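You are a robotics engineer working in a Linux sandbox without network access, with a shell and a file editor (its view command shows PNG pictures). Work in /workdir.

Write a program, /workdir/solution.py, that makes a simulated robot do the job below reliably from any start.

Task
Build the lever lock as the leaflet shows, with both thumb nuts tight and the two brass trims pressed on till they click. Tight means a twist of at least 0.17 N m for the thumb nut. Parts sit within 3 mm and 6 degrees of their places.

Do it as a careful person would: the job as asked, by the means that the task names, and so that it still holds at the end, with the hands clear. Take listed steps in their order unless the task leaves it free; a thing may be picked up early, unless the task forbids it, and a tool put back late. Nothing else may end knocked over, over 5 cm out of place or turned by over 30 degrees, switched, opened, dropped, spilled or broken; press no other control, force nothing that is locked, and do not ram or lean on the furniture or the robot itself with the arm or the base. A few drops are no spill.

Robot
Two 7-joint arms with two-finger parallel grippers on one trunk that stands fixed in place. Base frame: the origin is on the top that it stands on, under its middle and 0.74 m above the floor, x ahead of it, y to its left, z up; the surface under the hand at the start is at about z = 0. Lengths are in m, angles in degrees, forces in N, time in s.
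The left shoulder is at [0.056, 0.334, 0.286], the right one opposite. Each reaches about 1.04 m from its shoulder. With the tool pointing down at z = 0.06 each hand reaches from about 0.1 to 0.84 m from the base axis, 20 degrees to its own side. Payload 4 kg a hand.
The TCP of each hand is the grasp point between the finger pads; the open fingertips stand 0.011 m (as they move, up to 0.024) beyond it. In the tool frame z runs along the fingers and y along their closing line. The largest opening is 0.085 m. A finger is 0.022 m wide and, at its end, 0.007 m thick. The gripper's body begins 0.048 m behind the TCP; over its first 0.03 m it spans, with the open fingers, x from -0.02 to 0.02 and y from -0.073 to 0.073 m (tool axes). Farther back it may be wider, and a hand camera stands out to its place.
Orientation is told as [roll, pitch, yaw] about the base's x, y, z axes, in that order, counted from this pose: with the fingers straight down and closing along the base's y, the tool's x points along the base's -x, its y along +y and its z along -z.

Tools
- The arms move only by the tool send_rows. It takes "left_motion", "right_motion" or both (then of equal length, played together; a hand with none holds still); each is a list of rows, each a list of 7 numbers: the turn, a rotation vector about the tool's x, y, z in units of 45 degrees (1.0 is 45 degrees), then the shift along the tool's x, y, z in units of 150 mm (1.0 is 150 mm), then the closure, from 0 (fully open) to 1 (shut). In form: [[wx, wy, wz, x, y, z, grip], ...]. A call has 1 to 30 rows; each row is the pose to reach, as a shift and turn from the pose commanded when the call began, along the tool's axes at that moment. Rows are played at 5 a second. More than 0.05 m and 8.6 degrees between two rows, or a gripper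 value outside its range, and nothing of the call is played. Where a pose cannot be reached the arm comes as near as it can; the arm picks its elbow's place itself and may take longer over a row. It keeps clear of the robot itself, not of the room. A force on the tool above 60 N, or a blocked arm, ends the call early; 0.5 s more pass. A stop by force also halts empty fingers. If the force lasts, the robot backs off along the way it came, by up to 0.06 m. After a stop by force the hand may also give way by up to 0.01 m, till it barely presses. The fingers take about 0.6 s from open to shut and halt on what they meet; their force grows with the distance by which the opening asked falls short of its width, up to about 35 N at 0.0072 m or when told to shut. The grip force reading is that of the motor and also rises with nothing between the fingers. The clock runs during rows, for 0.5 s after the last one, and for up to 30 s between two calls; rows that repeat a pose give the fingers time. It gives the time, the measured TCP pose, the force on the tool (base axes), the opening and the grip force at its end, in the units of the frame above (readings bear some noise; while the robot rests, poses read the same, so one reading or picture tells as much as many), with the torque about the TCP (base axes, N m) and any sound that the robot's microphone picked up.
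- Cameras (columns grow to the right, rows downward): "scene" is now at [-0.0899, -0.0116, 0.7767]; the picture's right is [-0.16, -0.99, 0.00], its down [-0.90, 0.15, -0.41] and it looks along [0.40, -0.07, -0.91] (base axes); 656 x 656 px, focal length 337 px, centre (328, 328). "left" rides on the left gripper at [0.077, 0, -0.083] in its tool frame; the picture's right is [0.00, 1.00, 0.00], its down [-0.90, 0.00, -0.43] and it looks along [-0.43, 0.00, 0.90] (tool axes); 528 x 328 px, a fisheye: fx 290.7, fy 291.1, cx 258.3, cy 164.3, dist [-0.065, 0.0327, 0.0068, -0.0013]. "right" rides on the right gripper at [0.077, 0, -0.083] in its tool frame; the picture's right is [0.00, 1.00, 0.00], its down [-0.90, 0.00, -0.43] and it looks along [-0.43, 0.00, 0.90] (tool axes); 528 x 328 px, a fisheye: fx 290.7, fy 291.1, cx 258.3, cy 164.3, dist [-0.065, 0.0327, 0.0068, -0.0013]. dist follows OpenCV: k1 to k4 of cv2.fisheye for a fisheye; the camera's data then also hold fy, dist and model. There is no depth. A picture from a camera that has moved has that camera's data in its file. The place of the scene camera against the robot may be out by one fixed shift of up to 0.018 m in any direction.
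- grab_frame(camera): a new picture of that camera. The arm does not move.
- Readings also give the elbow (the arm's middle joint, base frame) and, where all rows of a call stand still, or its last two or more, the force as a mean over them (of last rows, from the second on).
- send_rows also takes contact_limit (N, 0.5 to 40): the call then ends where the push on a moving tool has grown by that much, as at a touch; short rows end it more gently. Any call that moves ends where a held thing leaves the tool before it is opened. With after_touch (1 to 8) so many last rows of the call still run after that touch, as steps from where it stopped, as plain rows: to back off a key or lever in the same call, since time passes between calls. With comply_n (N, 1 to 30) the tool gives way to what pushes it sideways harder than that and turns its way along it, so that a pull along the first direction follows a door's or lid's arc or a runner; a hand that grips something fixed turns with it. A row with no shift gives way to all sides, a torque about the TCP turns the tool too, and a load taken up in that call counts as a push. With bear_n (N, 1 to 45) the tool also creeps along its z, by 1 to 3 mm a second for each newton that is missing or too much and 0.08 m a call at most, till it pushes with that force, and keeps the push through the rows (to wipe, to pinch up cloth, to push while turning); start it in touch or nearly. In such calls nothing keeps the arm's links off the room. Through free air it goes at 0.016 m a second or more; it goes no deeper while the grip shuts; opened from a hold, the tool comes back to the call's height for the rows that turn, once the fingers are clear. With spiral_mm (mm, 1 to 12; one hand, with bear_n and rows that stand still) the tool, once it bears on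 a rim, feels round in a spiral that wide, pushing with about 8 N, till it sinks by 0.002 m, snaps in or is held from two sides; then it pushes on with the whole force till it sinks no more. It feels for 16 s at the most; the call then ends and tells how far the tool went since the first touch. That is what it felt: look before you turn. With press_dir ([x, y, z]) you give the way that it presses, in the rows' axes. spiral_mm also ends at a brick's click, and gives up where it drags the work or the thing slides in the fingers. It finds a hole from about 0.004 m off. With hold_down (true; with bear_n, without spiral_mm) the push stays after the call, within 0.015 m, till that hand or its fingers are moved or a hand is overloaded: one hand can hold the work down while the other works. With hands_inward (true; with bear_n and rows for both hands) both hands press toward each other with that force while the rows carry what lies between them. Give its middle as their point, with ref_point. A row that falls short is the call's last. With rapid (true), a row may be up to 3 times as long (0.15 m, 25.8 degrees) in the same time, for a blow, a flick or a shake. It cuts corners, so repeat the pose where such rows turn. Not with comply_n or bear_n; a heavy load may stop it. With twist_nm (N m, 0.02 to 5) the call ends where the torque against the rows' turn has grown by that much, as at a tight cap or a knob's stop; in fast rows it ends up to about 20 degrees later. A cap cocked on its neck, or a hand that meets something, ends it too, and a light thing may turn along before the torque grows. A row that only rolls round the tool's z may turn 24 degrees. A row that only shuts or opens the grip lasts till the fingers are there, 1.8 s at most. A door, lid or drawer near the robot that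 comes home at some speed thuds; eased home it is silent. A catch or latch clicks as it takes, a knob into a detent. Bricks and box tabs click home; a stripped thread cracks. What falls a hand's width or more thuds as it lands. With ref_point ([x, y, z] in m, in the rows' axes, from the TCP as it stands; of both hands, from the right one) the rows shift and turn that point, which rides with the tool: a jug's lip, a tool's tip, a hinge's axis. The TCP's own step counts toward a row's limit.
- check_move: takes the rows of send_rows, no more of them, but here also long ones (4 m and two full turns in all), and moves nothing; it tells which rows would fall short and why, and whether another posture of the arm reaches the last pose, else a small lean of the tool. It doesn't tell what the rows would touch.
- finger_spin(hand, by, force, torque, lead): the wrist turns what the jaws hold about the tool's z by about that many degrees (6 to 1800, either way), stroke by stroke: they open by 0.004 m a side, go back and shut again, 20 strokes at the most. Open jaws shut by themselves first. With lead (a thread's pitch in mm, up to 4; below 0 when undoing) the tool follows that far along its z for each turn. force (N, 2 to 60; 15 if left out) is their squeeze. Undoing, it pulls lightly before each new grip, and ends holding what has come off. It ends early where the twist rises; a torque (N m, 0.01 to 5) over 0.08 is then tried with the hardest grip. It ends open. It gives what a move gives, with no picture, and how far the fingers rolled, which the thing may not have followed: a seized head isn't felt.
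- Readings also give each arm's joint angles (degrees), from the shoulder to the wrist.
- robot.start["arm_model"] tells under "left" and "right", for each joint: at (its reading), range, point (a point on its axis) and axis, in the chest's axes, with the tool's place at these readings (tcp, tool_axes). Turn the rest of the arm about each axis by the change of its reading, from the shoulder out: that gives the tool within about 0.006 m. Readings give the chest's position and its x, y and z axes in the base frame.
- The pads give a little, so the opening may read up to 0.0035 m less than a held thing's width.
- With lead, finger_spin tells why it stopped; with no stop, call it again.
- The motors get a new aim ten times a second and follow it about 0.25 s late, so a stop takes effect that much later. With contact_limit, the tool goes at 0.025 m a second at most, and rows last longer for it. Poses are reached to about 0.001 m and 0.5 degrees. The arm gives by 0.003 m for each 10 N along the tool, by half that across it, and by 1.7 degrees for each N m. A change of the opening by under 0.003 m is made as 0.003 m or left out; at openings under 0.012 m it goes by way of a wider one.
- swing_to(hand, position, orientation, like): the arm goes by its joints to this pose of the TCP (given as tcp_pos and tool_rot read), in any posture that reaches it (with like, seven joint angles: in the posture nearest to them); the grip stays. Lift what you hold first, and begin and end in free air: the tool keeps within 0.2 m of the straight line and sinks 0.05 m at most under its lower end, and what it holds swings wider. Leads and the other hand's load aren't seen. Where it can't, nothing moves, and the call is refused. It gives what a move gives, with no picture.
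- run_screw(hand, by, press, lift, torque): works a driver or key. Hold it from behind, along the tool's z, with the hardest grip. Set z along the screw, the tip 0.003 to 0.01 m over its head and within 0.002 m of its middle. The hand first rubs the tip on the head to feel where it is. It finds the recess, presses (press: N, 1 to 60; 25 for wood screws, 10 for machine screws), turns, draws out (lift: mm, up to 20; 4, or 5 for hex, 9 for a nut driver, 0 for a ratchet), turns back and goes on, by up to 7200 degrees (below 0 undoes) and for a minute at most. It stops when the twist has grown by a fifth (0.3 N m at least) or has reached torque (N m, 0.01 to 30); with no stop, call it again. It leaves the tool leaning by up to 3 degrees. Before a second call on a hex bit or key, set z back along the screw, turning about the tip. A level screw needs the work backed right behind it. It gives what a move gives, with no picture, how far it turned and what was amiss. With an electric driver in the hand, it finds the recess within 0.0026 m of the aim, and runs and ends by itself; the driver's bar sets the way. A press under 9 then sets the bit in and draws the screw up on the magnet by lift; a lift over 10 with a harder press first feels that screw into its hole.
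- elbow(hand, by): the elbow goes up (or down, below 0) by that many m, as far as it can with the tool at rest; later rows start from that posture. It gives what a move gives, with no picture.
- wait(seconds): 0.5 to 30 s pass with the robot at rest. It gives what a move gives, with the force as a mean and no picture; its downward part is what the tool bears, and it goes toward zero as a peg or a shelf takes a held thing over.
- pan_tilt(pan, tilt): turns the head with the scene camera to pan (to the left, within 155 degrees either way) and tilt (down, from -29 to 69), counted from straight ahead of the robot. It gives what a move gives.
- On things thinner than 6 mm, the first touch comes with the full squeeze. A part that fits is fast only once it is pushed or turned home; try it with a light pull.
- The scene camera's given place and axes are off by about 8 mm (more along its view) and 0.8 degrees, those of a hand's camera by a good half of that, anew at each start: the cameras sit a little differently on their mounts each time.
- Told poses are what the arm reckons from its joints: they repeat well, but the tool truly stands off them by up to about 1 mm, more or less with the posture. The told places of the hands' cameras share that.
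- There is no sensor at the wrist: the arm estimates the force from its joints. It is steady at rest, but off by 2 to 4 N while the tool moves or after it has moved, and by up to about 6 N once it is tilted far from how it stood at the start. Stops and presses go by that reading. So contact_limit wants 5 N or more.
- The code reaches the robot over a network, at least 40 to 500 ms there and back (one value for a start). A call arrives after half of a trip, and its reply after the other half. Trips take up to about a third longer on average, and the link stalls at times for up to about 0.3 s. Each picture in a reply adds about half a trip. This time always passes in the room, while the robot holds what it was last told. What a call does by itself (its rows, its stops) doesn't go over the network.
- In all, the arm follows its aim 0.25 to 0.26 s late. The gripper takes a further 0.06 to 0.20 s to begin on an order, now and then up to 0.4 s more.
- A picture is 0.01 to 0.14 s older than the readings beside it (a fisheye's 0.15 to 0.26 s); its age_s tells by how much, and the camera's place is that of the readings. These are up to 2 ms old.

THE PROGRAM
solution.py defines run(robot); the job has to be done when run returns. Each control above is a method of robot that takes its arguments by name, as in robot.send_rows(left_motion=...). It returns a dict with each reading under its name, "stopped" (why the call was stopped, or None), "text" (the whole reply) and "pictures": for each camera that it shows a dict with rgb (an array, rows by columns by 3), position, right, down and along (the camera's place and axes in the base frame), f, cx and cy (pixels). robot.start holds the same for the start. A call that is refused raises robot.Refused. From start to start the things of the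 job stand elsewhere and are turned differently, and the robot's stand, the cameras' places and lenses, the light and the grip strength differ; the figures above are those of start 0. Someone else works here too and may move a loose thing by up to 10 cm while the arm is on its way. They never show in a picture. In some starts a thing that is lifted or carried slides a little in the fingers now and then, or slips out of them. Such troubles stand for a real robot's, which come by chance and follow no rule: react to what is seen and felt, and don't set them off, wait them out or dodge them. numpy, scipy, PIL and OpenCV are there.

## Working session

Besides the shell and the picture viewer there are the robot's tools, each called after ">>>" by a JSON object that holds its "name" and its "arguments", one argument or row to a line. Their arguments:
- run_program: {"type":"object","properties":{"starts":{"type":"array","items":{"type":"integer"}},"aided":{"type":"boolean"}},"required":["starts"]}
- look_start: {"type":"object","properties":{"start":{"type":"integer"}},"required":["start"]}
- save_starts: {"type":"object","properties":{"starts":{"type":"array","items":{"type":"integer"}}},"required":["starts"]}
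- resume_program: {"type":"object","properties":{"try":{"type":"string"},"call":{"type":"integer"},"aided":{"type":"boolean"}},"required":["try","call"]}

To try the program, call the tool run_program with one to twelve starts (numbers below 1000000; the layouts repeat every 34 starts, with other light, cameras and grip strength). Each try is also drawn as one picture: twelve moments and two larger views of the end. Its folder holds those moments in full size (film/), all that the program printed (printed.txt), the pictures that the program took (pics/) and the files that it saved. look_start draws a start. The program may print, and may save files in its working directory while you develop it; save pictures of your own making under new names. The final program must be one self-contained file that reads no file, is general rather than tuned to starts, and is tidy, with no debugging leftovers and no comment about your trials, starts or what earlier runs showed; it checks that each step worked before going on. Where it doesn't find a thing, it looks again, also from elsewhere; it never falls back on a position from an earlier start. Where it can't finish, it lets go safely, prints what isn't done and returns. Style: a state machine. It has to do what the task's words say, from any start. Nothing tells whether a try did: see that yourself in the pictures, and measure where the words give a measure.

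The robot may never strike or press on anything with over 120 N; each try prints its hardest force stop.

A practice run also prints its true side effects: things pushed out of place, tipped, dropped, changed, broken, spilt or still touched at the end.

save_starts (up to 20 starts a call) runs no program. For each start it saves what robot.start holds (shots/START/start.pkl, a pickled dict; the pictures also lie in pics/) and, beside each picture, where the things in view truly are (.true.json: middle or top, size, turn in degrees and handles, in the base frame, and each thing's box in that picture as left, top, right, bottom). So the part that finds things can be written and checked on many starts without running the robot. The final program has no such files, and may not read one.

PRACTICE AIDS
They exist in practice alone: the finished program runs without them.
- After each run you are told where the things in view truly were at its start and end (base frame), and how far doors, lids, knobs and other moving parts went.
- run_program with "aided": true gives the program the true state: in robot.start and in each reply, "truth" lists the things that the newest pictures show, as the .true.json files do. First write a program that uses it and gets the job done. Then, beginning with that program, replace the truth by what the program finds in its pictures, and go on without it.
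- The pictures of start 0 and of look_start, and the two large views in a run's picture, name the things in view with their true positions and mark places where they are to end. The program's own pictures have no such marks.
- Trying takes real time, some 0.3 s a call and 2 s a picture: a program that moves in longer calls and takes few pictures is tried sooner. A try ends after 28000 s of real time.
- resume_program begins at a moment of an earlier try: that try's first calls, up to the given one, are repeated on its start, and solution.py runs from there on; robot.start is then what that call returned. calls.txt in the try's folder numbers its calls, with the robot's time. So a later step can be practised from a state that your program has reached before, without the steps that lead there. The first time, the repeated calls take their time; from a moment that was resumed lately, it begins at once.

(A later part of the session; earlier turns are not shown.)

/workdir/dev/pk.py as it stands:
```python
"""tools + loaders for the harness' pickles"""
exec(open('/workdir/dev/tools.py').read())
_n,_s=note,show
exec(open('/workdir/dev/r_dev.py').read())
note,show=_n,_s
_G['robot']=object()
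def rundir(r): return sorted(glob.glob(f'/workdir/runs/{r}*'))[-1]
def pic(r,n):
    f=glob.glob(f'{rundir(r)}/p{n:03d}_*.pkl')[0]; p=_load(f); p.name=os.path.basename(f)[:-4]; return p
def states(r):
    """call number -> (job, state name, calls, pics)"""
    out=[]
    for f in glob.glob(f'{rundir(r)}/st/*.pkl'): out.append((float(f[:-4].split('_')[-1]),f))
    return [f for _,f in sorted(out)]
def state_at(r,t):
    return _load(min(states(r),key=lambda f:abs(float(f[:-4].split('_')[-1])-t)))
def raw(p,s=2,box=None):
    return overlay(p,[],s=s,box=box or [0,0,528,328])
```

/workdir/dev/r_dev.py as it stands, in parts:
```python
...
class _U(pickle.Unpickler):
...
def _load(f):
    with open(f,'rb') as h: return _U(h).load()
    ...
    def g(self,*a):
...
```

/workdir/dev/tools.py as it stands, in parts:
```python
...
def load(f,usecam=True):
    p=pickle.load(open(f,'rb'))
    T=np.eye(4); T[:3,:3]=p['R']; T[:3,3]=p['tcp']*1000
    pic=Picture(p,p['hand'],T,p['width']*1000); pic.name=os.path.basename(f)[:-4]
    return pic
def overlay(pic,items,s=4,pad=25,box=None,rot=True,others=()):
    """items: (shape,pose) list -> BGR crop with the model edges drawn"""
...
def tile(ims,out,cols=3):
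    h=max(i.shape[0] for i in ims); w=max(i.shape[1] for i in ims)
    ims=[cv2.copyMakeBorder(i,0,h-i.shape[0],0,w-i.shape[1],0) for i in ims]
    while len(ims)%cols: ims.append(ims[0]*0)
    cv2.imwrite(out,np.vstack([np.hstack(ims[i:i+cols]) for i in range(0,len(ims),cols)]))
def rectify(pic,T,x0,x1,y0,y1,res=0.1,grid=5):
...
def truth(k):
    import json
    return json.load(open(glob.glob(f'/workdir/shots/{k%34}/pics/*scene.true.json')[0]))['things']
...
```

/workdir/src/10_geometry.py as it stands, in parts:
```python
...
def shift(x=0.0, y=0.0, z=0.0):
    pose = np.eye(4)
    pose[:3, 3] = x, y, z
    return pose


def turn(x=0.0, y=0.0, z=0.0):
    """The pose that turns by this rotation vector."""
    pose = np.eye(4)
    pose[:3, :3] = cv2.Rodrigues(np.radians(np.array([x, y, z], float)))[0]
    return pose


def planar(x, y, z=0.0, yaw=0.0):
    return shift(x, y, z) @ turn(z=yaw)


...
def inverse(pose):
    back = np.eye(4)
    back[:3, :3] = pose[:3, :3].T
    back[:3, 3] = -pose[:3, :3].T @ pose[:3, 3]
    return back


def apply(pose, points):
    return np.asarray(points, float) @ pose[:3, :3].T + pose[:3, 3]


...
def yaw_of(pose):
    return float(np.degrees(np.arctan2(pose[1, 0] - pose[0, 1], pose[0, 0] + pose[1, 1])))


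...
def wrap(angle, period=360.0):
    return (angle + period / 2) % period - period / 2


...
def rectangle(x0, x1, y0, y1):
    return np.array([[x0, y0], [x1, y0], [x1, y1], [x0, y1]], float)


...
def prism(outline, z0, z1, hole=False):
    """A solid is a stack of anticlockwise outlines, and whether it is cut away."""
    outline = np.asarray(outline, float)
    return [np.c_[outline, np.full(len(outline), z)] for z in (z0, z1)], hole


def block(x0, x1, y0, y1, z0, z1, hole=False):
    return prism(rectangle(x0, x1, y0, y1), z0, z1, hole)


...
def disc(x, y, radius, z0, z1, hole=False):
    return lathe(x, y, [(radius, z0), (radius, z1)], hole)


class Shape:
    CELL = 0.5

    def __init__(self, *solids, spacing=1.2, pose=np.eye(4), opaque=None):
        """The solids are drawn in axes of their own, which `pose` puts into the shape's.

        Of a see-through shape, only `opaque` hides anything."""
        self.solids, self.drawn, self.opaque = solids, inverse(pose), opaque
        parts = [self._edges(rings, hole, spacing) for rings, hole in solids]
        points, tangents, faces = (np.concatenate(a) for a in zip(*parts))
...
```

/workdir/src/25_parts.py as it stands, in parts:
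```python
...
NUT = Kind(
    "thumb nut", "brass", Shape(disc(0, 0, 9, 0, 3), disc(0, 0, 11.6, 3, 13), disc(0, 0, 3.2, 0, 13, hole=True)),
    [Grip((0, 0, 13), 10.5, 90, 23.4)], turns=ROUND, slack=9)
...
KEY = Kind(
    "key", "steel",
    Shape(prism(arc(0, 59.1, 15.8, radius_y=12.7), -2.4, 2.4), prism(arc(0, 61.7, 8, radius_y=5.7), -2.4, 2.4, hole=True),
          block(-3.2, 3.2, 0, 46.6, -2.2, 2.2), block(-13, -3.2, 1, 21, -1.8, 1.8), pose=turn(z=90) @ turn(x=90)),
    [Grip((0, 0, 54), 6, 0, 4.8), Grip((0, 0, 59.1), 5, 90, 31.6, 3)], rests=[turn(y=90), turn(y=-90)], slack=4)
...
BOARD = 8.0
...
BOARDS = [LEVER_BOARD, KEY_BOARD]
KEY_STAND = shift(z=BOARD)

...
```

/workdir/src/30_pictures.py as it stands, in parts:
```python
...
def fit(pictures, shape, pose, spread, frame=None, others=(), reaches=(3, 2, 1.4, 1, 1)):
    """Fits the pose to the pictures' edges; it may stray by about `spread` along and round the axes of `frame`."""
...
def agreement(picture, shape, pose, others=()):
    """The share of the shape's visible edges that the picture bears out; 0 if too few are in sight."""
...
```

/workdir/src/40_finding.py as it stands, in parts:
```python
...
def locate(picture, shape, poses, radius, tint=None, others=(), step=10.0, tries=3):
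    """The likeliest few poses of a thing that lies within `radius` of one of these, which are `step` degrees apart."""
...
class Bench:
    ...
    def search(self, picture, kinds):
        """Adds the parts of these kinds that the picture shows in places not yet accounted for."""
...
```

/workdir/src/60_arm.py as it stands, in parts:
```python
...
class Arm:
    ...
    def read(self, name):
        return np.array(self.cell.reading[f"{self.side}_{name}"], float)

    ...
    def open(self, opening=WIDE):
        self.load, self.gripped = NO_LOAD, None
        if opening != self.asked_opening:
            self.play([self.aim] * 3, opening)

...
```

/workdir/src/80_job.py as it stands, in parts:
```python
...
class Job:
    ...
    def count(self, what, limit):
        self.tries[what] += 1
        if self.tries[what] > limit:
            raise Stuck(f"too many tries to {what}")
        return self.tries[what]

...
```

View /workdir/v/m.png

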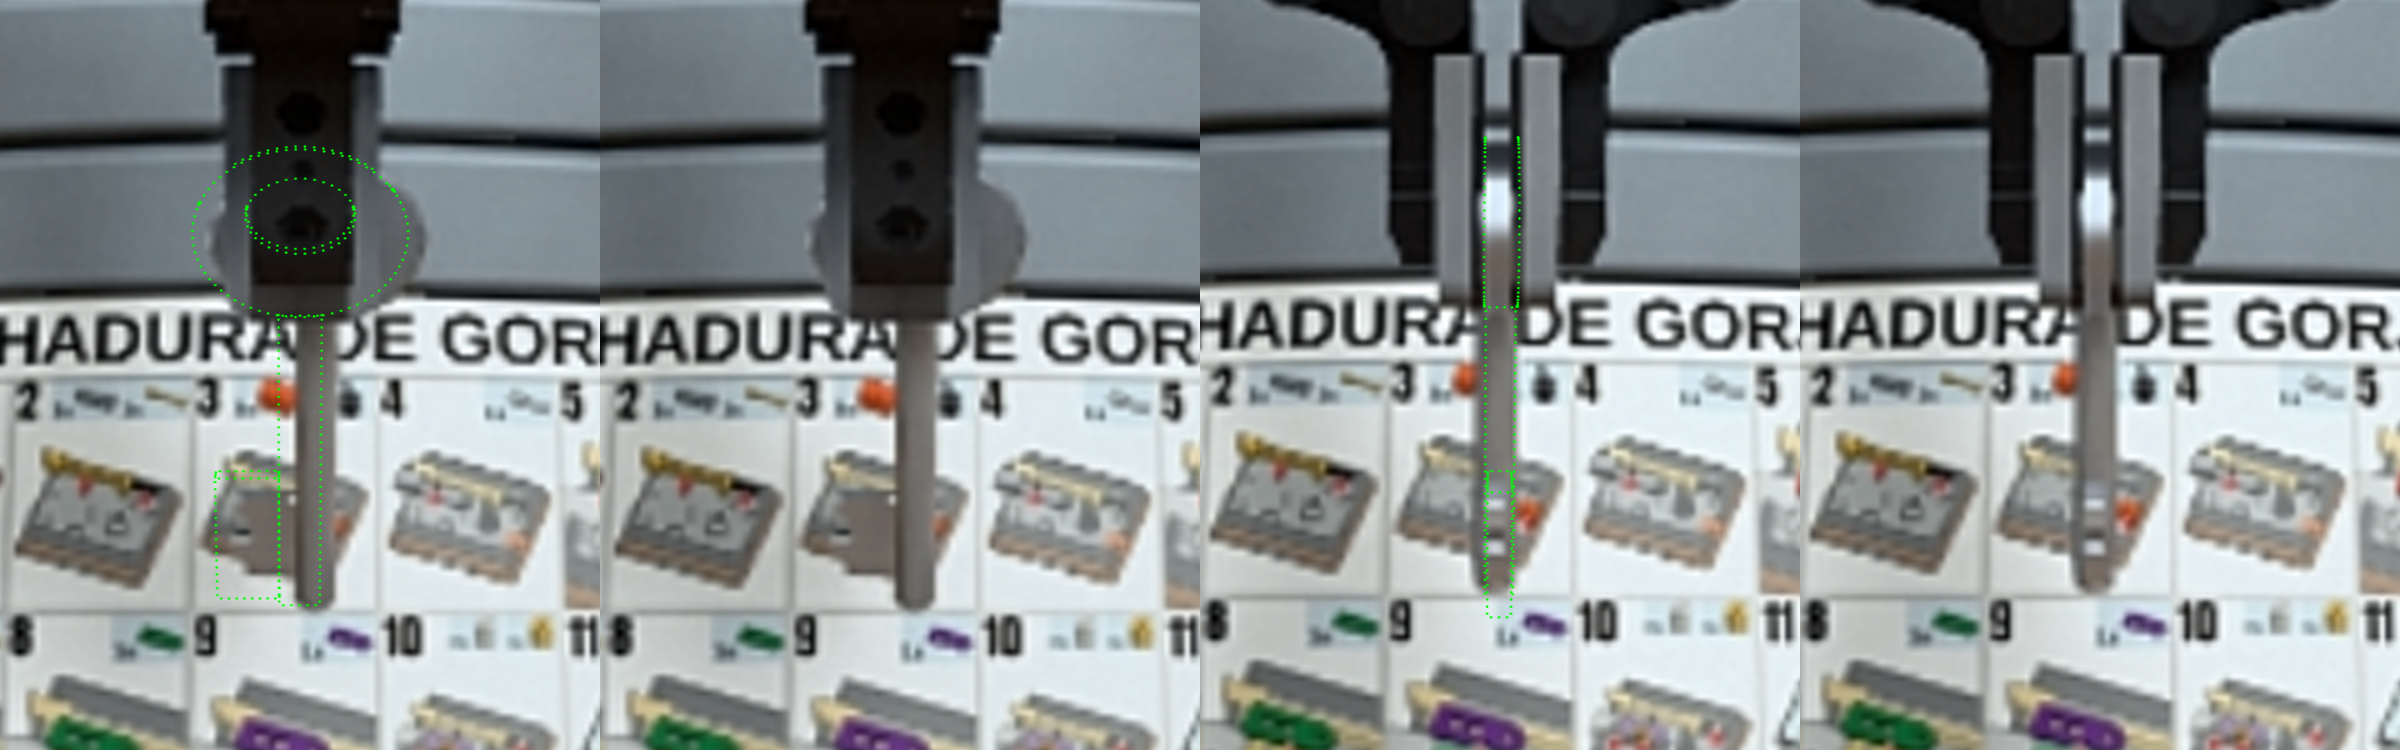

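```bash
cd /workdir && cat > /tmp/k.py <<'E'
exec(open('/workdir/dev/pk.py').read())
for k in range(34):
    d=pickle.load(open(f'/workdir/dev/bench/{k}.pkl','rb'))
    L={n:T for n,T,w,_ in d['loose']}
    t=[t for t in truth(k) if t['name']=='lever key']
    kn=[t for t in truth(k) if t['name']=='spindle knob']
    if t and 'key board' in L:
        t=t[0]; c=np.array(t['centre'])*1000
        print(k,apply(inverse(L['key board']),c),apply(inverse(L['key']),c) if 'key' in L else None,t['tilt'],wrap(t['yaw']-yaw_of(L['key board'])).round(1),t['size'] if k==0 else '', apply(inverse(L['key board']),np.array(kn[0]['centre'])*1000) if kn else '')
print([t for t in truth(0) if t['name']=='lever key'])
E
OMP_NUM_THREADS=1 python /tmp/k.py; grep -n "key" runs/023_start28/log.txt | head; sed -n 1,25p runs/023_start28/log.txt
```

```text
2:4 31s scan 624 199 ['key board', 'follower', 'sleeve', 'key barrel', 'clear plate', 'thumb nut', 'oval trim', 'key', 'knob']
3:6 42s scan 425 164 ['follower', 'sleeve', 'key barrel', 'thumb nut', 'oval trim']
7:12 64s plan key left 0.29 True 0.00 0.00 0.18 0.10
16:45 154s drop key bench from [403.55 -181.78 77.87] moved 54.27 ([0.434, -0.131, 0.003], -172.0, 90)
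2 14s case [410.01 -7.56 -0.25] -0.39 0.73
4 31s scan 624 199 ['key board', 'follower', 'sleeve', 'key barrel', 'clear plate', 'thumb nut', 'oval trim', 'key', 'knob']
6 42s scan 425 164 ['follower', 'sleeve', 'key barrel', 'thumb nut', 'oval trim']
8 50s scan 261 103 ['sleeve', 'oval trim']
10 59s scan 158 51 ['oval trim']
12 64s scan 107 30 []
12 64s plan key left 0.29 True 0.00 0.00 0.18 0.10
16 74s close look 0.55 [0.08 -0.47 0.00] [0.00 -0.00 -0.44]
19 81s down [0.34 0.11 -0.71] 14.80 14.80
20 83s closed 4.80 4.80 [-0.30 -2.20 0.80]
25 91s noway swing_to was refused: it found no way there; nothing moved
34 123s noway the left hand does not reach there
34 123s noway the left hand does not reach there
34 123s noway the left hand does not reach there
34 123s noway the left hand does not reach there
45 154s drop key bench from [403.55 -181.78 77.87] moved 54.27 ([0.434, -0.131, 0.003], -172.0, 90)
50 160s plan thumb nut right 0.03 True 0.00 0.00 0.02 0.01
57 175s close look 0.89 [-0.79 -0.03 0.00] [-0.00 0.00 3.96]
60 181s down [-0.20 0.32 0.01] 33.40 33.70
61 183s closed 22.90 23.40 [-2.00 0.10 1.30]
64 194s noway the left hand does not reach there
64 194s noway the left hand does not reach there
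64 194s noway the left hand does not reach there
64 194s noway the left hand does not reach there
67 203s !! send_rows None ['heard: thud']Traceback (most recent call last):
  File "/tmp/k.py", line 9, in <module>
    print(k,apply(inverse(L['key board']),c),apply(inverse(L['key']),c) if 'key' in L else None,t['tilt'],wrap(t['yaw']-yaw_of(L['key board'])).round(1),t['size'] if k==0 else '', apply(inverse(L['key board']),np.array(kn[0]['centre'])*1000) if kn else '')
                                                                                                          ^^^^^^^^^^^^^^^^^^^^^^^^^^^^^^^^^^^^^^^^^^^
AttributeError: 'float' object has no attribute 'round'
```

```bash
cd /workdir && sed -i "s/wrap(t\['yaw'\]-yaw_of(L\['key board'\])).round(1)/round(wrap(t['yaw']-yaw_of(L['key board'])),1)/" /tmp/k.py && OMP_NUM_THREADS=1 python /tmp/k.py
```

```text
0 [-0.64  1.37 44.  ] [-0.53  1.02 36.  ] 0 0.7 [0.007, 0.032, 0.072] [72.58 62.59 12.  ]
1 [-0.84  2.83 44.  ] [-0.81  3.02 36.  ] 0 0.4  [98.53 85.58 34.  ]
2 [ 0.27  1.22 44.  ] [ 0.35  1.11 36.  ] 0 0.2  [61.63 90.46 34.  ]
3 [-0.39  0.68 44.  ] [-0.06  0.7  36.  ] 0 0.7  [112.41 168.49  34.  ]
4 [-0.68  1.17 44.  ] [-0.3   0.97 36.  ] 0 0.3  [ 59.73 117.55  34.  ]
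5 [ 0.06 -0.2  44.  ] [ 0.27 -0.45 36.  ] 0 0.9  [ 77.19 -44.71  42.  ]
6 [-0.5  -0.03 44.  ] [-0.68 -0.29 36.  ] 0 1.3  [164.75  -9.36  34.  ]
7 [-0.16  0.62 44.  ] [ 0.12  0.32 36.  ] 0 -0.1  [  -3.69 -137.57   34.  ]
8 [-0.81  1.08 44.  ] [-0.56  0.74 36.  ] 0 0.5  [ -86.24 -176.24   34.  ]
9 [-0.32  1.17 44.  ] [-0.21  1.05 36.  ] 0 0.5  [  66.98 -163.63   34.  ]
10 [ 0.5  0.2 44. ] [ 0.55 -0.25 36.  ] 0 0.3  [ 83.01 -50.31  42.  ]
11 [ 0.01  0.6  44.  ] [ 0.44  0.34 36.  ] 0 -0.0  [ -83.56 -245.43   34.  ]
12 [ 1.13  1.23 44.  ] [ 1.27  0.98 36.  ] 0 -0.0  [152.57  34.86  34.  ]
13 [ 0.55  0.64 44.  ] [ 0.62  0.55 36.  ] 0 0.4  [ 48.83 112.95  34.  ]
14 [ 0.62  0.28 44.  ] [ 0.64  0.33 36.  ] 0 0.1  [ 14.12 127.65  34.  ]
15 [ 0.37  1.51 44.  ] [ 0.04 -0.3  36.  ] 0 0.4  [ 171.94 -168.7    34.  ]
16 [-1.24  1.49 44.  ] [-0.96  1.3  36.  ] 0 1.0  [143.55  14.97  34.  ]
17 [-0.19  2.37 44.  ] [-0.32  2.28 36.  ] 0 0.6  [-109.1  -163.82   34.  ]
18 [-1.38  0.07 44.  ] [-1.18 -0.1  36.  ] 0 1.4  [88.37 88.55 34.  ]
19 [ 0.3   0.14 44.  ] [ 0.41 -0.13 36.  ] 0 0.7  [ -92.56 -253.35   34.  ]
20 [-0.95  1.99 44.  ] [-1.18  1.8  36.  ] 0 0.9  [46.54 98.47 34.  ]
21 [-0.26  1.55 44.  ] [ 0.42  1.43 36.  ] 0 1.7  [ 54.37 117.35  34.  ]
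22 [ 0.1   1.16 44.  ] [ 0.22  1.17 36.  ] 0 0.9  [ -62.12 -143.74   34.  ]
23 [ 0.3   0.81 44.  ] [ 0.51  0.18 36.  ] 0 0.3  [ 83.69 -69.73  42.  ]
24 [-0.28  2.23 44.  ] [-0.11 -0.15 36.  ] 0 0.1  [  53.99 -142.67   34.  ]
25 [ 0.62 -0.14 44.  ] [ 0.87 -0.1  36.  ] 0 -0.3  [123.7   95.05  34.  ]
26 [-1.26  1.3  44.  ] [-0.74  0.94 36.  ] 0 0.1  [41.91 21.2  42.  ]
27 [ 0.45  1.87 44.  ] [ 0.16  1.85 36.  ] 0 0.1  [123.46  -4.88  34.  ]
28 [-1.97 -0.25 44.  ] [-1.71 -0.25 36.  ] 0 -0.3  [  91.67 -106.38   34.  ]
29 [-1.45  1.69 44.  ] [-1.14  1.22 36.  ] 0 -0.2  [ 68.4  116.78  34.  ]
30 [-1.5   1.16 44.  ] [-1.72  0.22 36.  ] 0 0.2  [23.11 70.76 34.  ]
31 [-0.04  1.05 44.  ] [-0.27  1.06 36.  ] 0 0.0  [108.92  77.11  34.  ]
32 [ 0.37  0.98 44.  ] [ 0.09  0.74 36.  ] 0 -0.0  [ -29.63 -208.02   34.  ]
33 [-0.67  0.54 44.  ] [-0.81  0.58 36.  ] 0 0.3  [ -18.19 -169.08   34.  ]
[{'name': 'lever key', 'centre': [0.452, -0.298, 0.044], 'size': [0.007, 0.032, 0.072], 'yaw': -94.0, 'tilt': 0, 'foot_top_z': [0.008, 0.08], 'box': [396, 236, 402, 253]}]
```

```bash
cd /workdir && cat > /tmp/k.py <<'E'
exec(open('/workdir/dev/pk.py').read())
ims=[]
for f in sorted(glob.glob('runs/023_start*/drop*.pkl')):
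    d=_load(f)
    if d['kind'] is KEY and d['true']:
        t=d['true']; print(f,t)
        for p in d['pics'][1:]:
            c=np.array(t['centre'])*1000
            ims.append(rectify(p,planar(*c,t['yaw']),-45,45,-45,45,res=0.13,grid=5))
tile(ims,'v/m.png',3)
E
OMP_NUM_THREADS=1 python /tmp/k.py
```

```text
runs/023_start12/drop01.pkl {'name': 'lever key', 'centre': [0.472, -0.052, 0.042], 'size': [0.007, 0.032, 0.072], 'yaw': -28.0, 'tilt': 119, 'foot_top_z': [0.02, 0.063]}
runs/023_start25/drop01.pkl {'name': 'lever key', 'centre': [0.498, -0.28, 0.003], 'size': [0.007, 0.032, 0.072], 'yaw': 20.0, 'tilt': 90, 'foot_top_z': [-0.001, 0.008]}
runs/023_start28/drop00.pkl {'name': 'lever key', 'centre': [0.434, -0.131, 0.003], 'size': [0.007, 0.032, 0.072], 'yaw': -172.0, 'tilt': 90, 'foot_top_z': [-0.001, 0.008]}
runs/023_start6/drop01.pkl {'name': 'lever key', 'centre': [0.262, -0.101, 0.029], 'size': [0.007, 0.032, 0.072], 'yaw': -101.0, 'tilt': 97, 'foot_top_z': [0.021, 0.037]}
```

View /workdir/v/m.png

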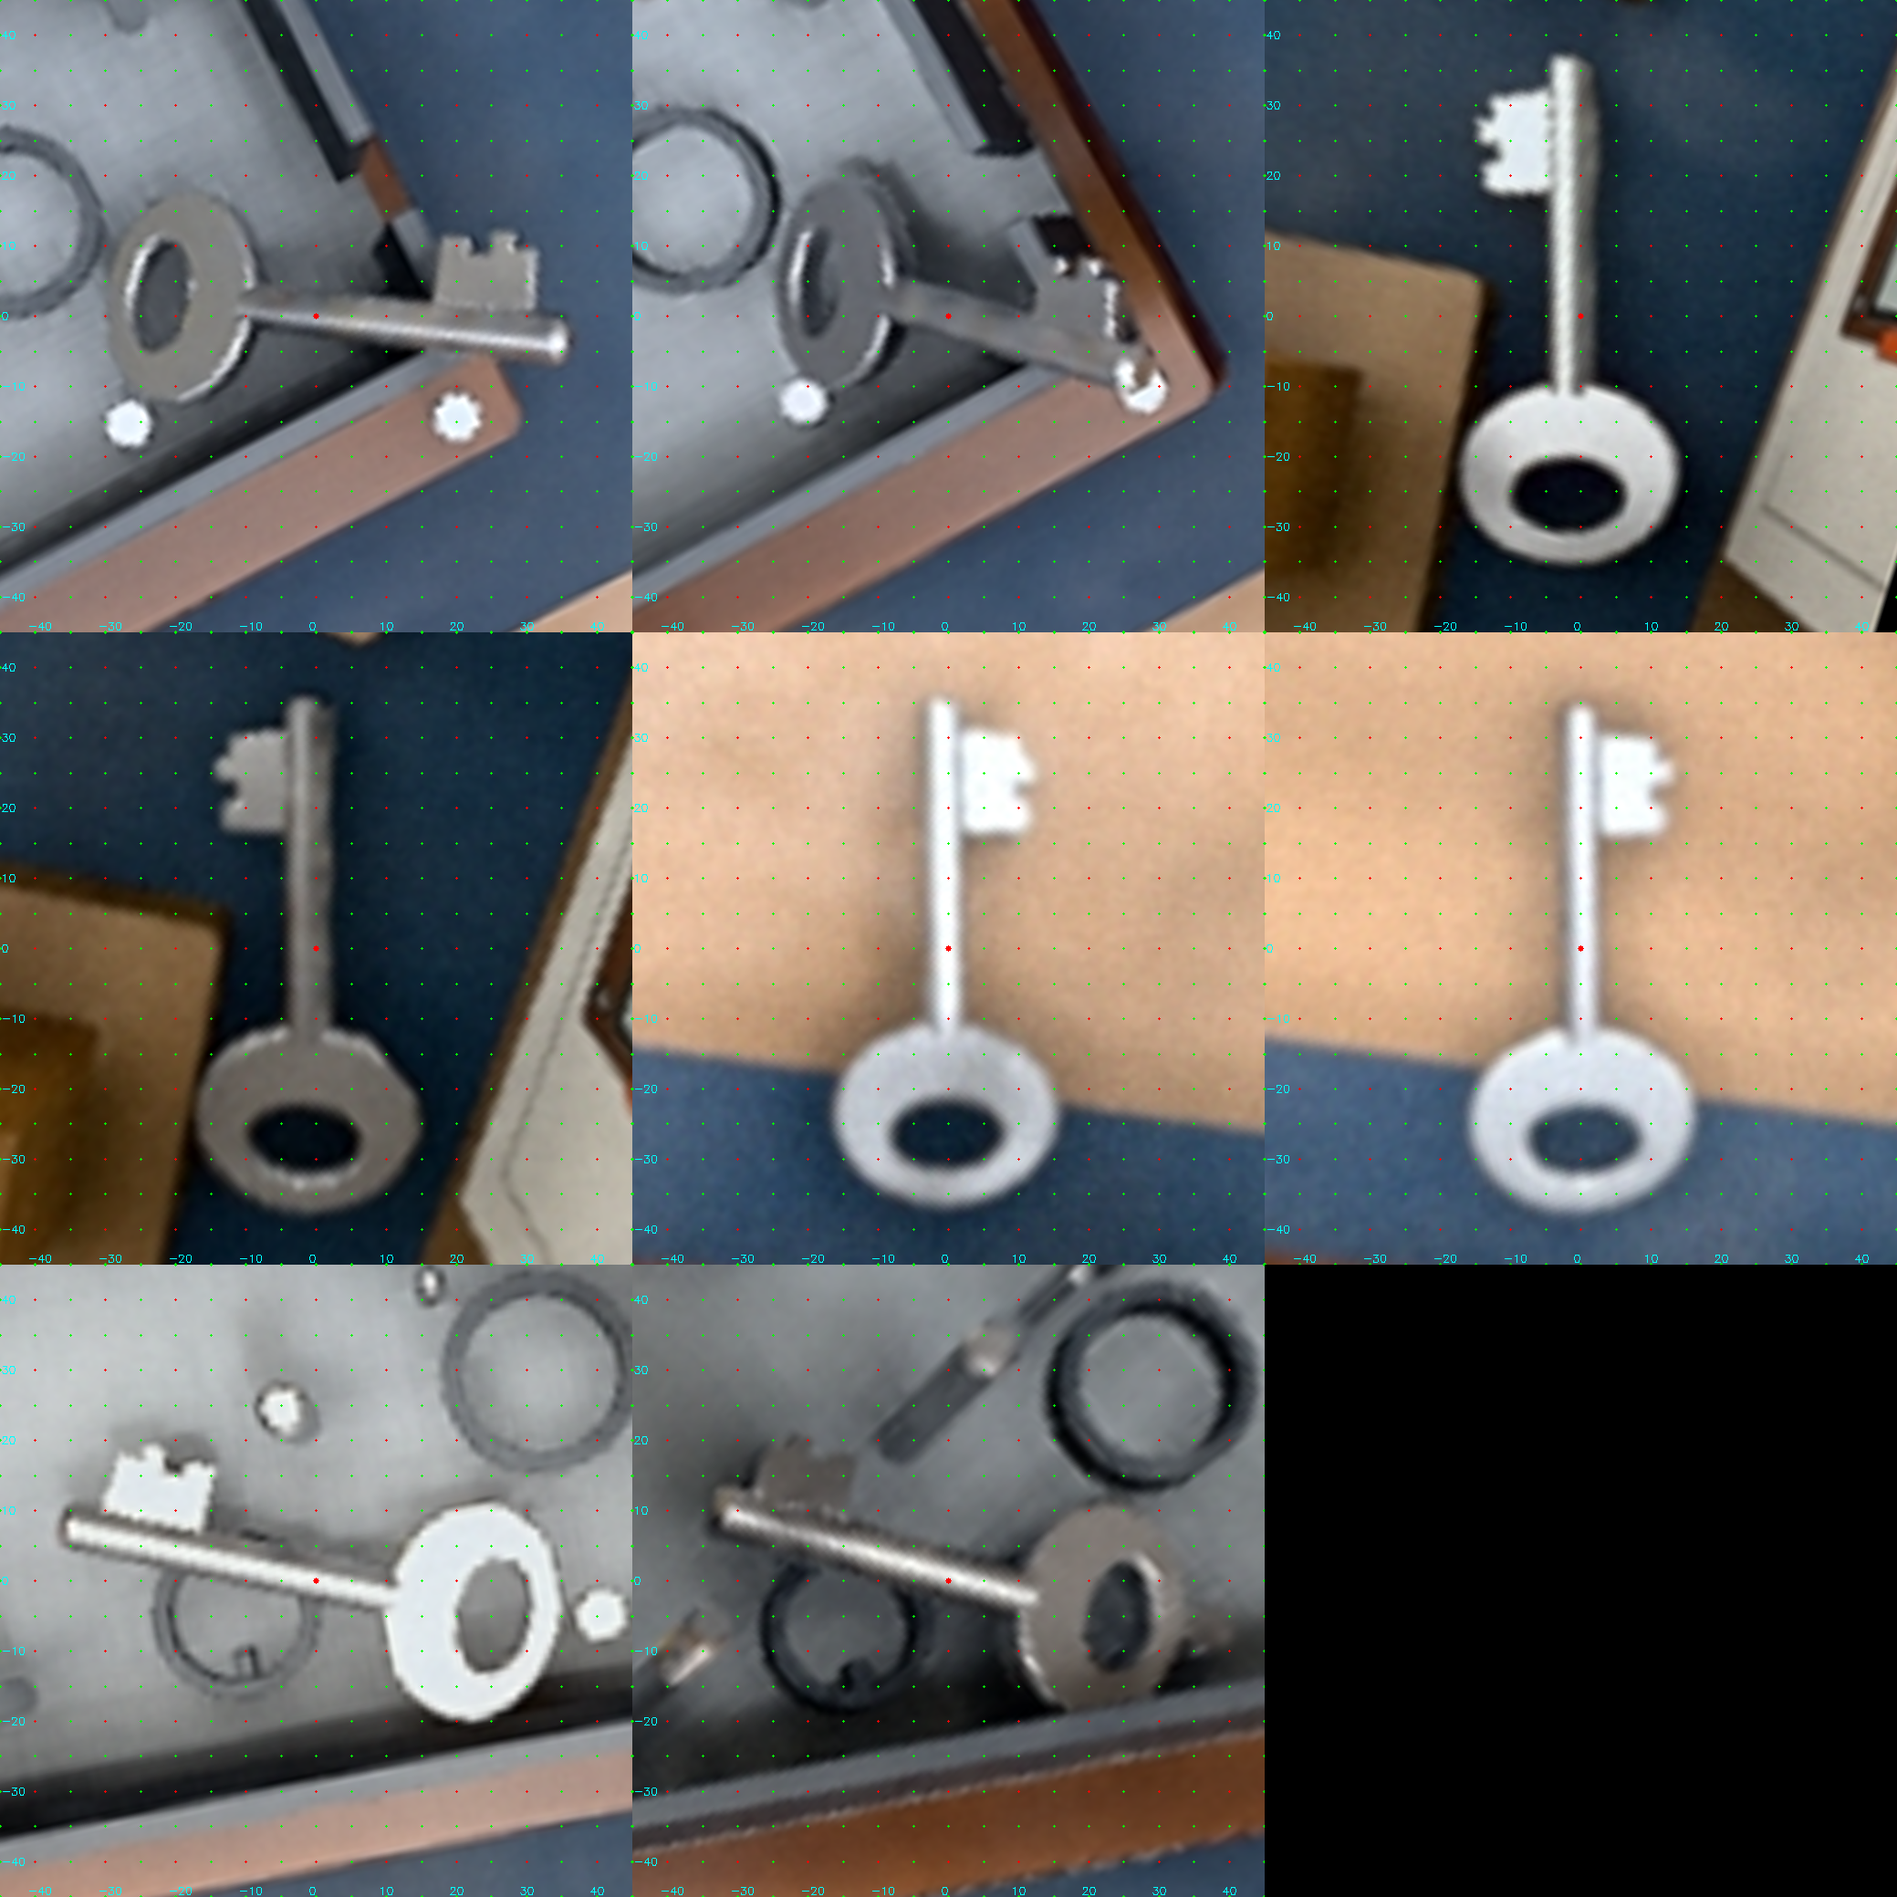

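```bash
cd /workdir && cat > /tmp/k.py <<'E'
import re,glob,numpy as np
for f in ['runs/022_start4/text.txt','runs/022_start2/text.txt']:
    t=open(f).read().split('\n#'); prev=None; out=[]
    for b in t:
        m=re.search(r'time_s: ([\d.]+)',b)
        if not m: continue
        q={h:np.array(eval(re.search(h+r'_joint angles: (\[.*\])',b).group(1))) for h in('left','right')} if 'joint angles' in b else None
        if q is None: continue
        if ' swing_to ' in b.split('\n')[0] and prev:
            d=max(np.abs(q[h]-prev[1][h]).max() for h in q); out.append((round(d,1),round(float(m.group(1))-prev[0],1)))
        prev=(float(m.group(1)),q)
    print(sorted(out))
E
python /tmp/k.py; grep -m1 -A28 ' swing_to ' runs/022_start4/text.txt | cut -c1-200
```

```text
[(np.float64(0.3), 0.8), (np.float64(4.6), 1.0), (np.float64(9.9), 1.3), (np.float64(14.8), 22.0), (np.float64(16.6), 1.6), (np.float64(16.8), 1.6), (np.float64(16.8), 1.8), (np.float64(20.7), 7.4), (np.float64(23.3), 2.0), (np.float64(23.5), 2.0), (np.float64(24.9), 2.0), (np.float64(26.2), 2.2), (np.float64(26.2), 2.4), (np.float64(27.0), 2.0), (np.float64(27.2), 2.0), (np.float64(28.3), 2.0), (np.float64(28.4), 2.3), (np.float64(29.1), 2.9), (np.float64(30.9), 2.4), (np.float64(31.1), 2.2), (np.float64(32.0), 2.5), (np.float64(32.5), 2.4), (np.float64(33.1), 2.5), (np.float64(33.4), 2.4), (np.float64(34.0), 2.5), (np.float64(34.1), 4.3), (np.float64(34.9), 2.9), (np.float64(36.6), 5.4), (np.float64(37.4), 2.5), (np.float64(38.5), 2.7), (np.float64(38.9), 2.5), (np.float64(40.2), 2.6), (np.float64(41.7), 2.8), (np.float64(42.8), 2.9), (np.float64(44.2), 2.8), (np.float64(45.0), 4.8), (np.float64(45.3), 16.1), (np.float64(46.2), 2.9), (np.float64(47.1), 3.3), (np.float64(48.5), 3.1), (np.float64(49.1), 3.0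), (np.float64(50.2), 3.2), (np.float64(54.1), 3.6), (np.float64(56.7), 3.3), (np.float64(57.3), 3.7), (np.float64(58.0), 3.8), (np.float64(58.3), 3.9), (np.float64(58.9), 3.4), (np.float64(68.6), 6.2), (np.float64(73.9), 4.6), (np.float64(77.5), 4.2), (np.float64(82.8), 5.0), (np.float64(84.7), 5.0), (np.float64(84.9), 5.0), (np.float64(85.6), 5.1), (np.float64(86.4), 11.5), (np.float64(95.6), 5.7), (np.float64(98.3), 5.6), (np.float64(103.1), 6.0), (np.float64(104.1), 6.0), (np.float64(105.0), 6.1), (np.float64(112.1), 6.4), (np.float64(135.6), 7.7), (np.float64(136.8), 7.7), (np.float64(170.7), 9.4), (np.float64(205.8), 11.2)]
[(np.float64(0.5), 0.9), (np.float64(5.7), 1.1), (np.float64(8.3), 1.6), (np.float64(12.4), 1.5), (np.float64(12.6), 1.5), (np.float64(13.1), 2.7), (np.float64(13.7), 23.3), (np.float64(15.7), 1.7), (np.float64(15.7), 2.5), (np.float64(16.4), 2.3), (np.float64(17.3), 1.7), (np.float64(18.7), 4.7), (np.float64(19.5), 1.9), (np.float64(19.8), 1.8), (np.float64(20.2), 4.5), (np.float64(20.3), 2.8), (np.float64(21.6), 2.0), (np.float64(21.7), 4.1), (np.float64(23.1), 3.8), (np.float64(23.2), 2.0), (np.float64(23.2), 2.1), (np.float64(23.3), 2.1), (np.float64(23.9), 4.1), (np.float64(25.9), 2.1), (np.float64(25.9), 3.8), (np.float64(26.1), 4.8), (np.float64(26.2), 4.3), (np.float64(26.6), 2.1), (np.float64(26.9), 2.1), (np.float64(27.1), 2.2), (np.float64(27.1), 4.3), (np.float64(27.2), 2.9), (np.float64(27.3), 3.3), (np.float64(27.6), 2.3), (np.float64(28.2), 9.5), (np.float64(28.4), 2.2), (np.float64(29.3), 2.4), (np.float64(29.5), 2.3), (np.float64(29.6), 2.4), (np.float64(29.7), 4.4), (np.float64(30.2), 3.1), (np.float64(30.6), 2.2), (np.float64(30.8), 2.3), (np.float64(31.0), 5.1), (np.float64(31.5), 2.2), (np.float64(31.7), 13.3), (np.float64(32.1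), 2.7), (np.float64(32.3), 3.9), (np.float64(32.4), 2.3), (np.float64(32.5), 4.6), (np.float64(32.6), 4.2), (np.float64(32.9), 2.3), (np.float64(33.0), 5.0), (np.float64(33.9), 4.4), (np.float64(34.0), 2.6), (np.float64(34.6), 3.9), (np.float64(34.7), 2.6), (np.float64(35.2), 7.4), (np.float64(35.2), 17.1), (np.float64(35.3), 2.4), (np.float64(35.4), 2.5), (np.float64(35.4), 4.1), (np.float64(36.5), 5.7), (np.float64(36.8), 4.5), (np.float64(38.2), 4.4), (np.float64(38.5), 2.7), (np.float64(39.5), 3.0), (np.float64(39.6), 2.8), (np.float64(40.5), 9.3), (np.float64(41.3), 2.7), (np.float64(41.4), 3.0), (np.float64(41.9), 3.1), (np.float64(42.5), 2.8), (np.float64(42.5), 3.0), (np.float64(43.8), 4.1), (np.float64(43.8), 5.4), (np.float64(45.0), 3.8), (np.float64(45.3), 4.5), (np.float64(45.5), 3.3), (np.float64(45.8), 2.9), (np.float64(45.9), 3.2), (np.float64(46.2), 4.9), (np.float64(47.2), 3.0), (np.float64(47.2), 3.2), (np.float64(47.7), 3.9), (np.float64(48.4), 3.2), (np.float64(48.5), 23.3), (np.float64(48.9), 3.4), (np.float64(49.3), 3.2), (np.float64(49.7), 5.7), (np.float64(50.5), 5.1), (np.float64(50.9), 3.3), (np.float64(52.4), 16.2), (np.float64(53.1), 4.7), (np.float64(53.6), 3.4), (np.float64(56.9), 3.6), (np.float64(57.0), 3.5), (np.float64(57.7), 4.8), (np.float64(57.9), 3.6), (np.float64(59.0), 3.5), (np.float64(60.4), 3.9), (np.float64(60.6), 6.7), (np.float64(60.7), 5.9), (np.float64(60.8), 7.3), (np.float64(61.0), 3.6), (np.float64(62.2), 4.6), (np.float64(63.3), 3.7), (np.float64(68.3), 5.3), (np.float64(68.7), 6.7), (np.float64(69.4), 5.1), (np.float64(70.6), 4.0), (np.float64(70.7), 4.1), (np.float64(71.2), 4.0), (np.float64(72.3), 4.1), (np.float64(74.8), 4.3), (np.float64(75.2), 4.4), (np.float64(77.3), 4.8), (np.float64(78.0), 4.4), (np.float64(78.5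), 4.3), (np.float64(80.8), 8.4), (np.float64(81.8), 6.4), (np.float64(81.9), 10.0), (np.float64(82.3), 5.1), (np.float64(84.5), 5.2), (np.float64(86.5), 4.7), (np.float64(97.7), 5.9), (np.float64(125.5), 7.2), (np.float64(134.8), 7.7), (np.float64(134.9), 30.1)]
#1 swing_to {'hand': 'left', 'position': [0.4266839560914018, 0.03849999999999999, 0.16], 'orientation': [3.1805546814635168e-15, 14.999999999999996, 30.000000000000004], 'like': [29.832997078978313, 
time_s: 19.1
left_tcp_pos: [0.4267, 0.0384, 0.1593]
left_tool_rot: [0.1, 14.9, 29.9]
left_ft_force: [-1.6, 1.3, 0.5]
left_wrist_torque: [-0.16, -0.11, 0.01]
left_width: 0.0852
left_gripper_force: 0.0
left_joint angles: [28.1, 35.0, -2.9, 88.3, -12.4, 64.7, 125.6]
left_elbow: [0.275, 0.221, 0.6311]
right_tcp_pos: [0.4344, -0.1502, 0.3042]
right_tool_rot: [0.0, 0.0, 0.0]
right_ft_force: [0.4, -0.5, -0.1]
right_wrist_torque: [0.13, 0.04, -0.03]
right_width: 0.0852
right_gripper_force: 0.0
right_joint angles: [-2.6, 19.5, -39.1, 88.1, 12.4, 76.9, 142.3]
right_elbow: [0.1959, -0.3429, 0.684]
chest position: [-0.0, -0.0, 0.2857]
chest axes: [[1.0, -0.0001, 0.0], [0.0001, 1.0, 0.0], [0.0, 0.0, 1.0]]
head pan, tilt: [11.8, 56.0]
#2 grab_frame {'camera': 'left'}
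taken
#3 swing_to {'hand': 'left', 'position': [0.3366839560914018, 0.03849999999999999, 0.24], 'orientation': [3.1805546814635168e-15, 14.999999999999996, 30.000000000000004], 'like': [35.85906854866137, 2
time_s: 41.1
left_tcp_pos: [0.3357, 0.0385, 0.2398]
left_tool_rot: [-0.1, 14.7, 29.8]
left_ft_force: [0.3, 0.4, -0.5]
left_wrist_torque: [0.15, 0.28, -0.17]
```

```bash
cd /workdir && python - <<'E'
import re
def sub(f,a,b,n=1):
    s=open(f).read(); assert s.count(a)>=1,(f,a); open(f,'w').write(s.replace(a,b) if n==0 else s.replace(a,b,n))
open('/tmp/ed.py','w').write('''
def sub(f,a,b):
    f='/workdir/src/'+[g for g in __import__('os').listdir('/workdir/src') if g.startswith(str(f))][0]
    s=open(f).read(); assert s.count(a)==1,(f,a,s.count(a)); open(f,'w').write(s.replace(a,b))
def cut(f,a,b,new):
    "replaces from the start of a up to (not including) b"
    f='/workdir/src/'+[g for g in __import__('os').listdir('/workdir/src') if g.startswith(str(f))][0]
    s=open(f).read(); assert s.count(a)==1,(f,a,s.count(a)); i=s.index(a); j=s.index(b,i+1) if b else len(s); open(f,'w').write(s[:i]+new+s[j:])
''')
E
cp /tmp/ed.py dev/ed.py; git status 2>/dev/null | head -3; cp -r src src_v1
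python - <<'E'
exec(open('/workdir/dev/ed.py').read())
sub(10,'''class Shape:
    CELL''','''def rod(radius, y0, y1):
    """A round bar along y."""
    angles = np.radians(np.arange(-75, 76, 30))
    return [np.c_[rectangle(-x, x, y0, y1), np.full(4, z)] for x, z in radius * np.c_[np.cos(angles), np.sin(angles)]], False


class Shape:
    CELL''')
sub(25,'''          block(-3.2, 3.2, 0, 46.6, -2.2, 2.2), block(-13, -3.2, 1, 21, -1.8, 1.8), pose=turn(z=90) @ turn(x=90)),''',
'''          rod(3.5, 0, 46.6), prism([(-3.4, 4.6), (-3.4, 18.6), (-12.3, 18.6), (-12.3, 14.5), (-10.3, 14), (-10.3, 12), (-13.3, 11.5),
                                    (-13.3, 9), (-11.5, 8.5), (-11.5, 4.6)], -1.6, 1.6), pose=turn(z=90) @ turn(x=90)),''')
sub(25,'KEY_STAND = shift(z=BOARD)','KEY_STAND = shift(0, 1, BOARD)')
sub(25,'disc(0, 0, 9, 0, 3), disc(0, 0, 11.6, 3, 13)','disc(0, 0, 7, 0, 3), disc(0, 0, 11.6, 3, 13)')
E
cat > /tmp/k.py <<'E'
exec(open('/workdir/dev/pk.py').read())
ims=[]
for f in ['runs/023_start25/drop01.pkl','runs/023_start28/drop00.pkl']:
    d=_load(f); t=d['true']; c=np.array(t['centre'])*1000
    ps=d['pics'][1:]
    best=[]
    for rest in KEY.rests[1:]:
        for T in locate(ps[0],KEY.shape,[planar(*c[:2],0,y)@rest for y in range(0,360,10)],10):
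            T=fit(ps,KEY.shape,T,[2,2,2,3,3,3],shift(*apply(T,KEY.middle))); best.append((sum(agreement(p,KEY.shape,T) for p in ps),T))
    w,T=max(best,key=lambda b:b[0]); print(w/2,apply(T,KEY.middle),c)
    for p in ps: ims.append(overlay(p,[(KEY.shape,T)],s=4,pad=(75,75)))
for k in (0,1):
    p,T,name=_load(f'runs/023_start28/view_key_{k}.pkl'); p.fingers=[]
    T=fit([p],KEY.shape,T,[3,3,3,1,1,1],reaches=(5,4,3,2,1,1))
    ims.append(overlay(p,[(KEY.shape,T)],s=4,pad=(75,75),rot=False))
tile(ims,'v/m.png',3)
E
OMP_NUM_THREADS=1 python /tmp/k.py
```

```text
0.4441301218274063 [ 498.36 -279.59    3.03] [ 498. -280.    3.]
0.5578952773396355 [ 434.56 -130.31    2.33] [ 434. -131.    3.]
```

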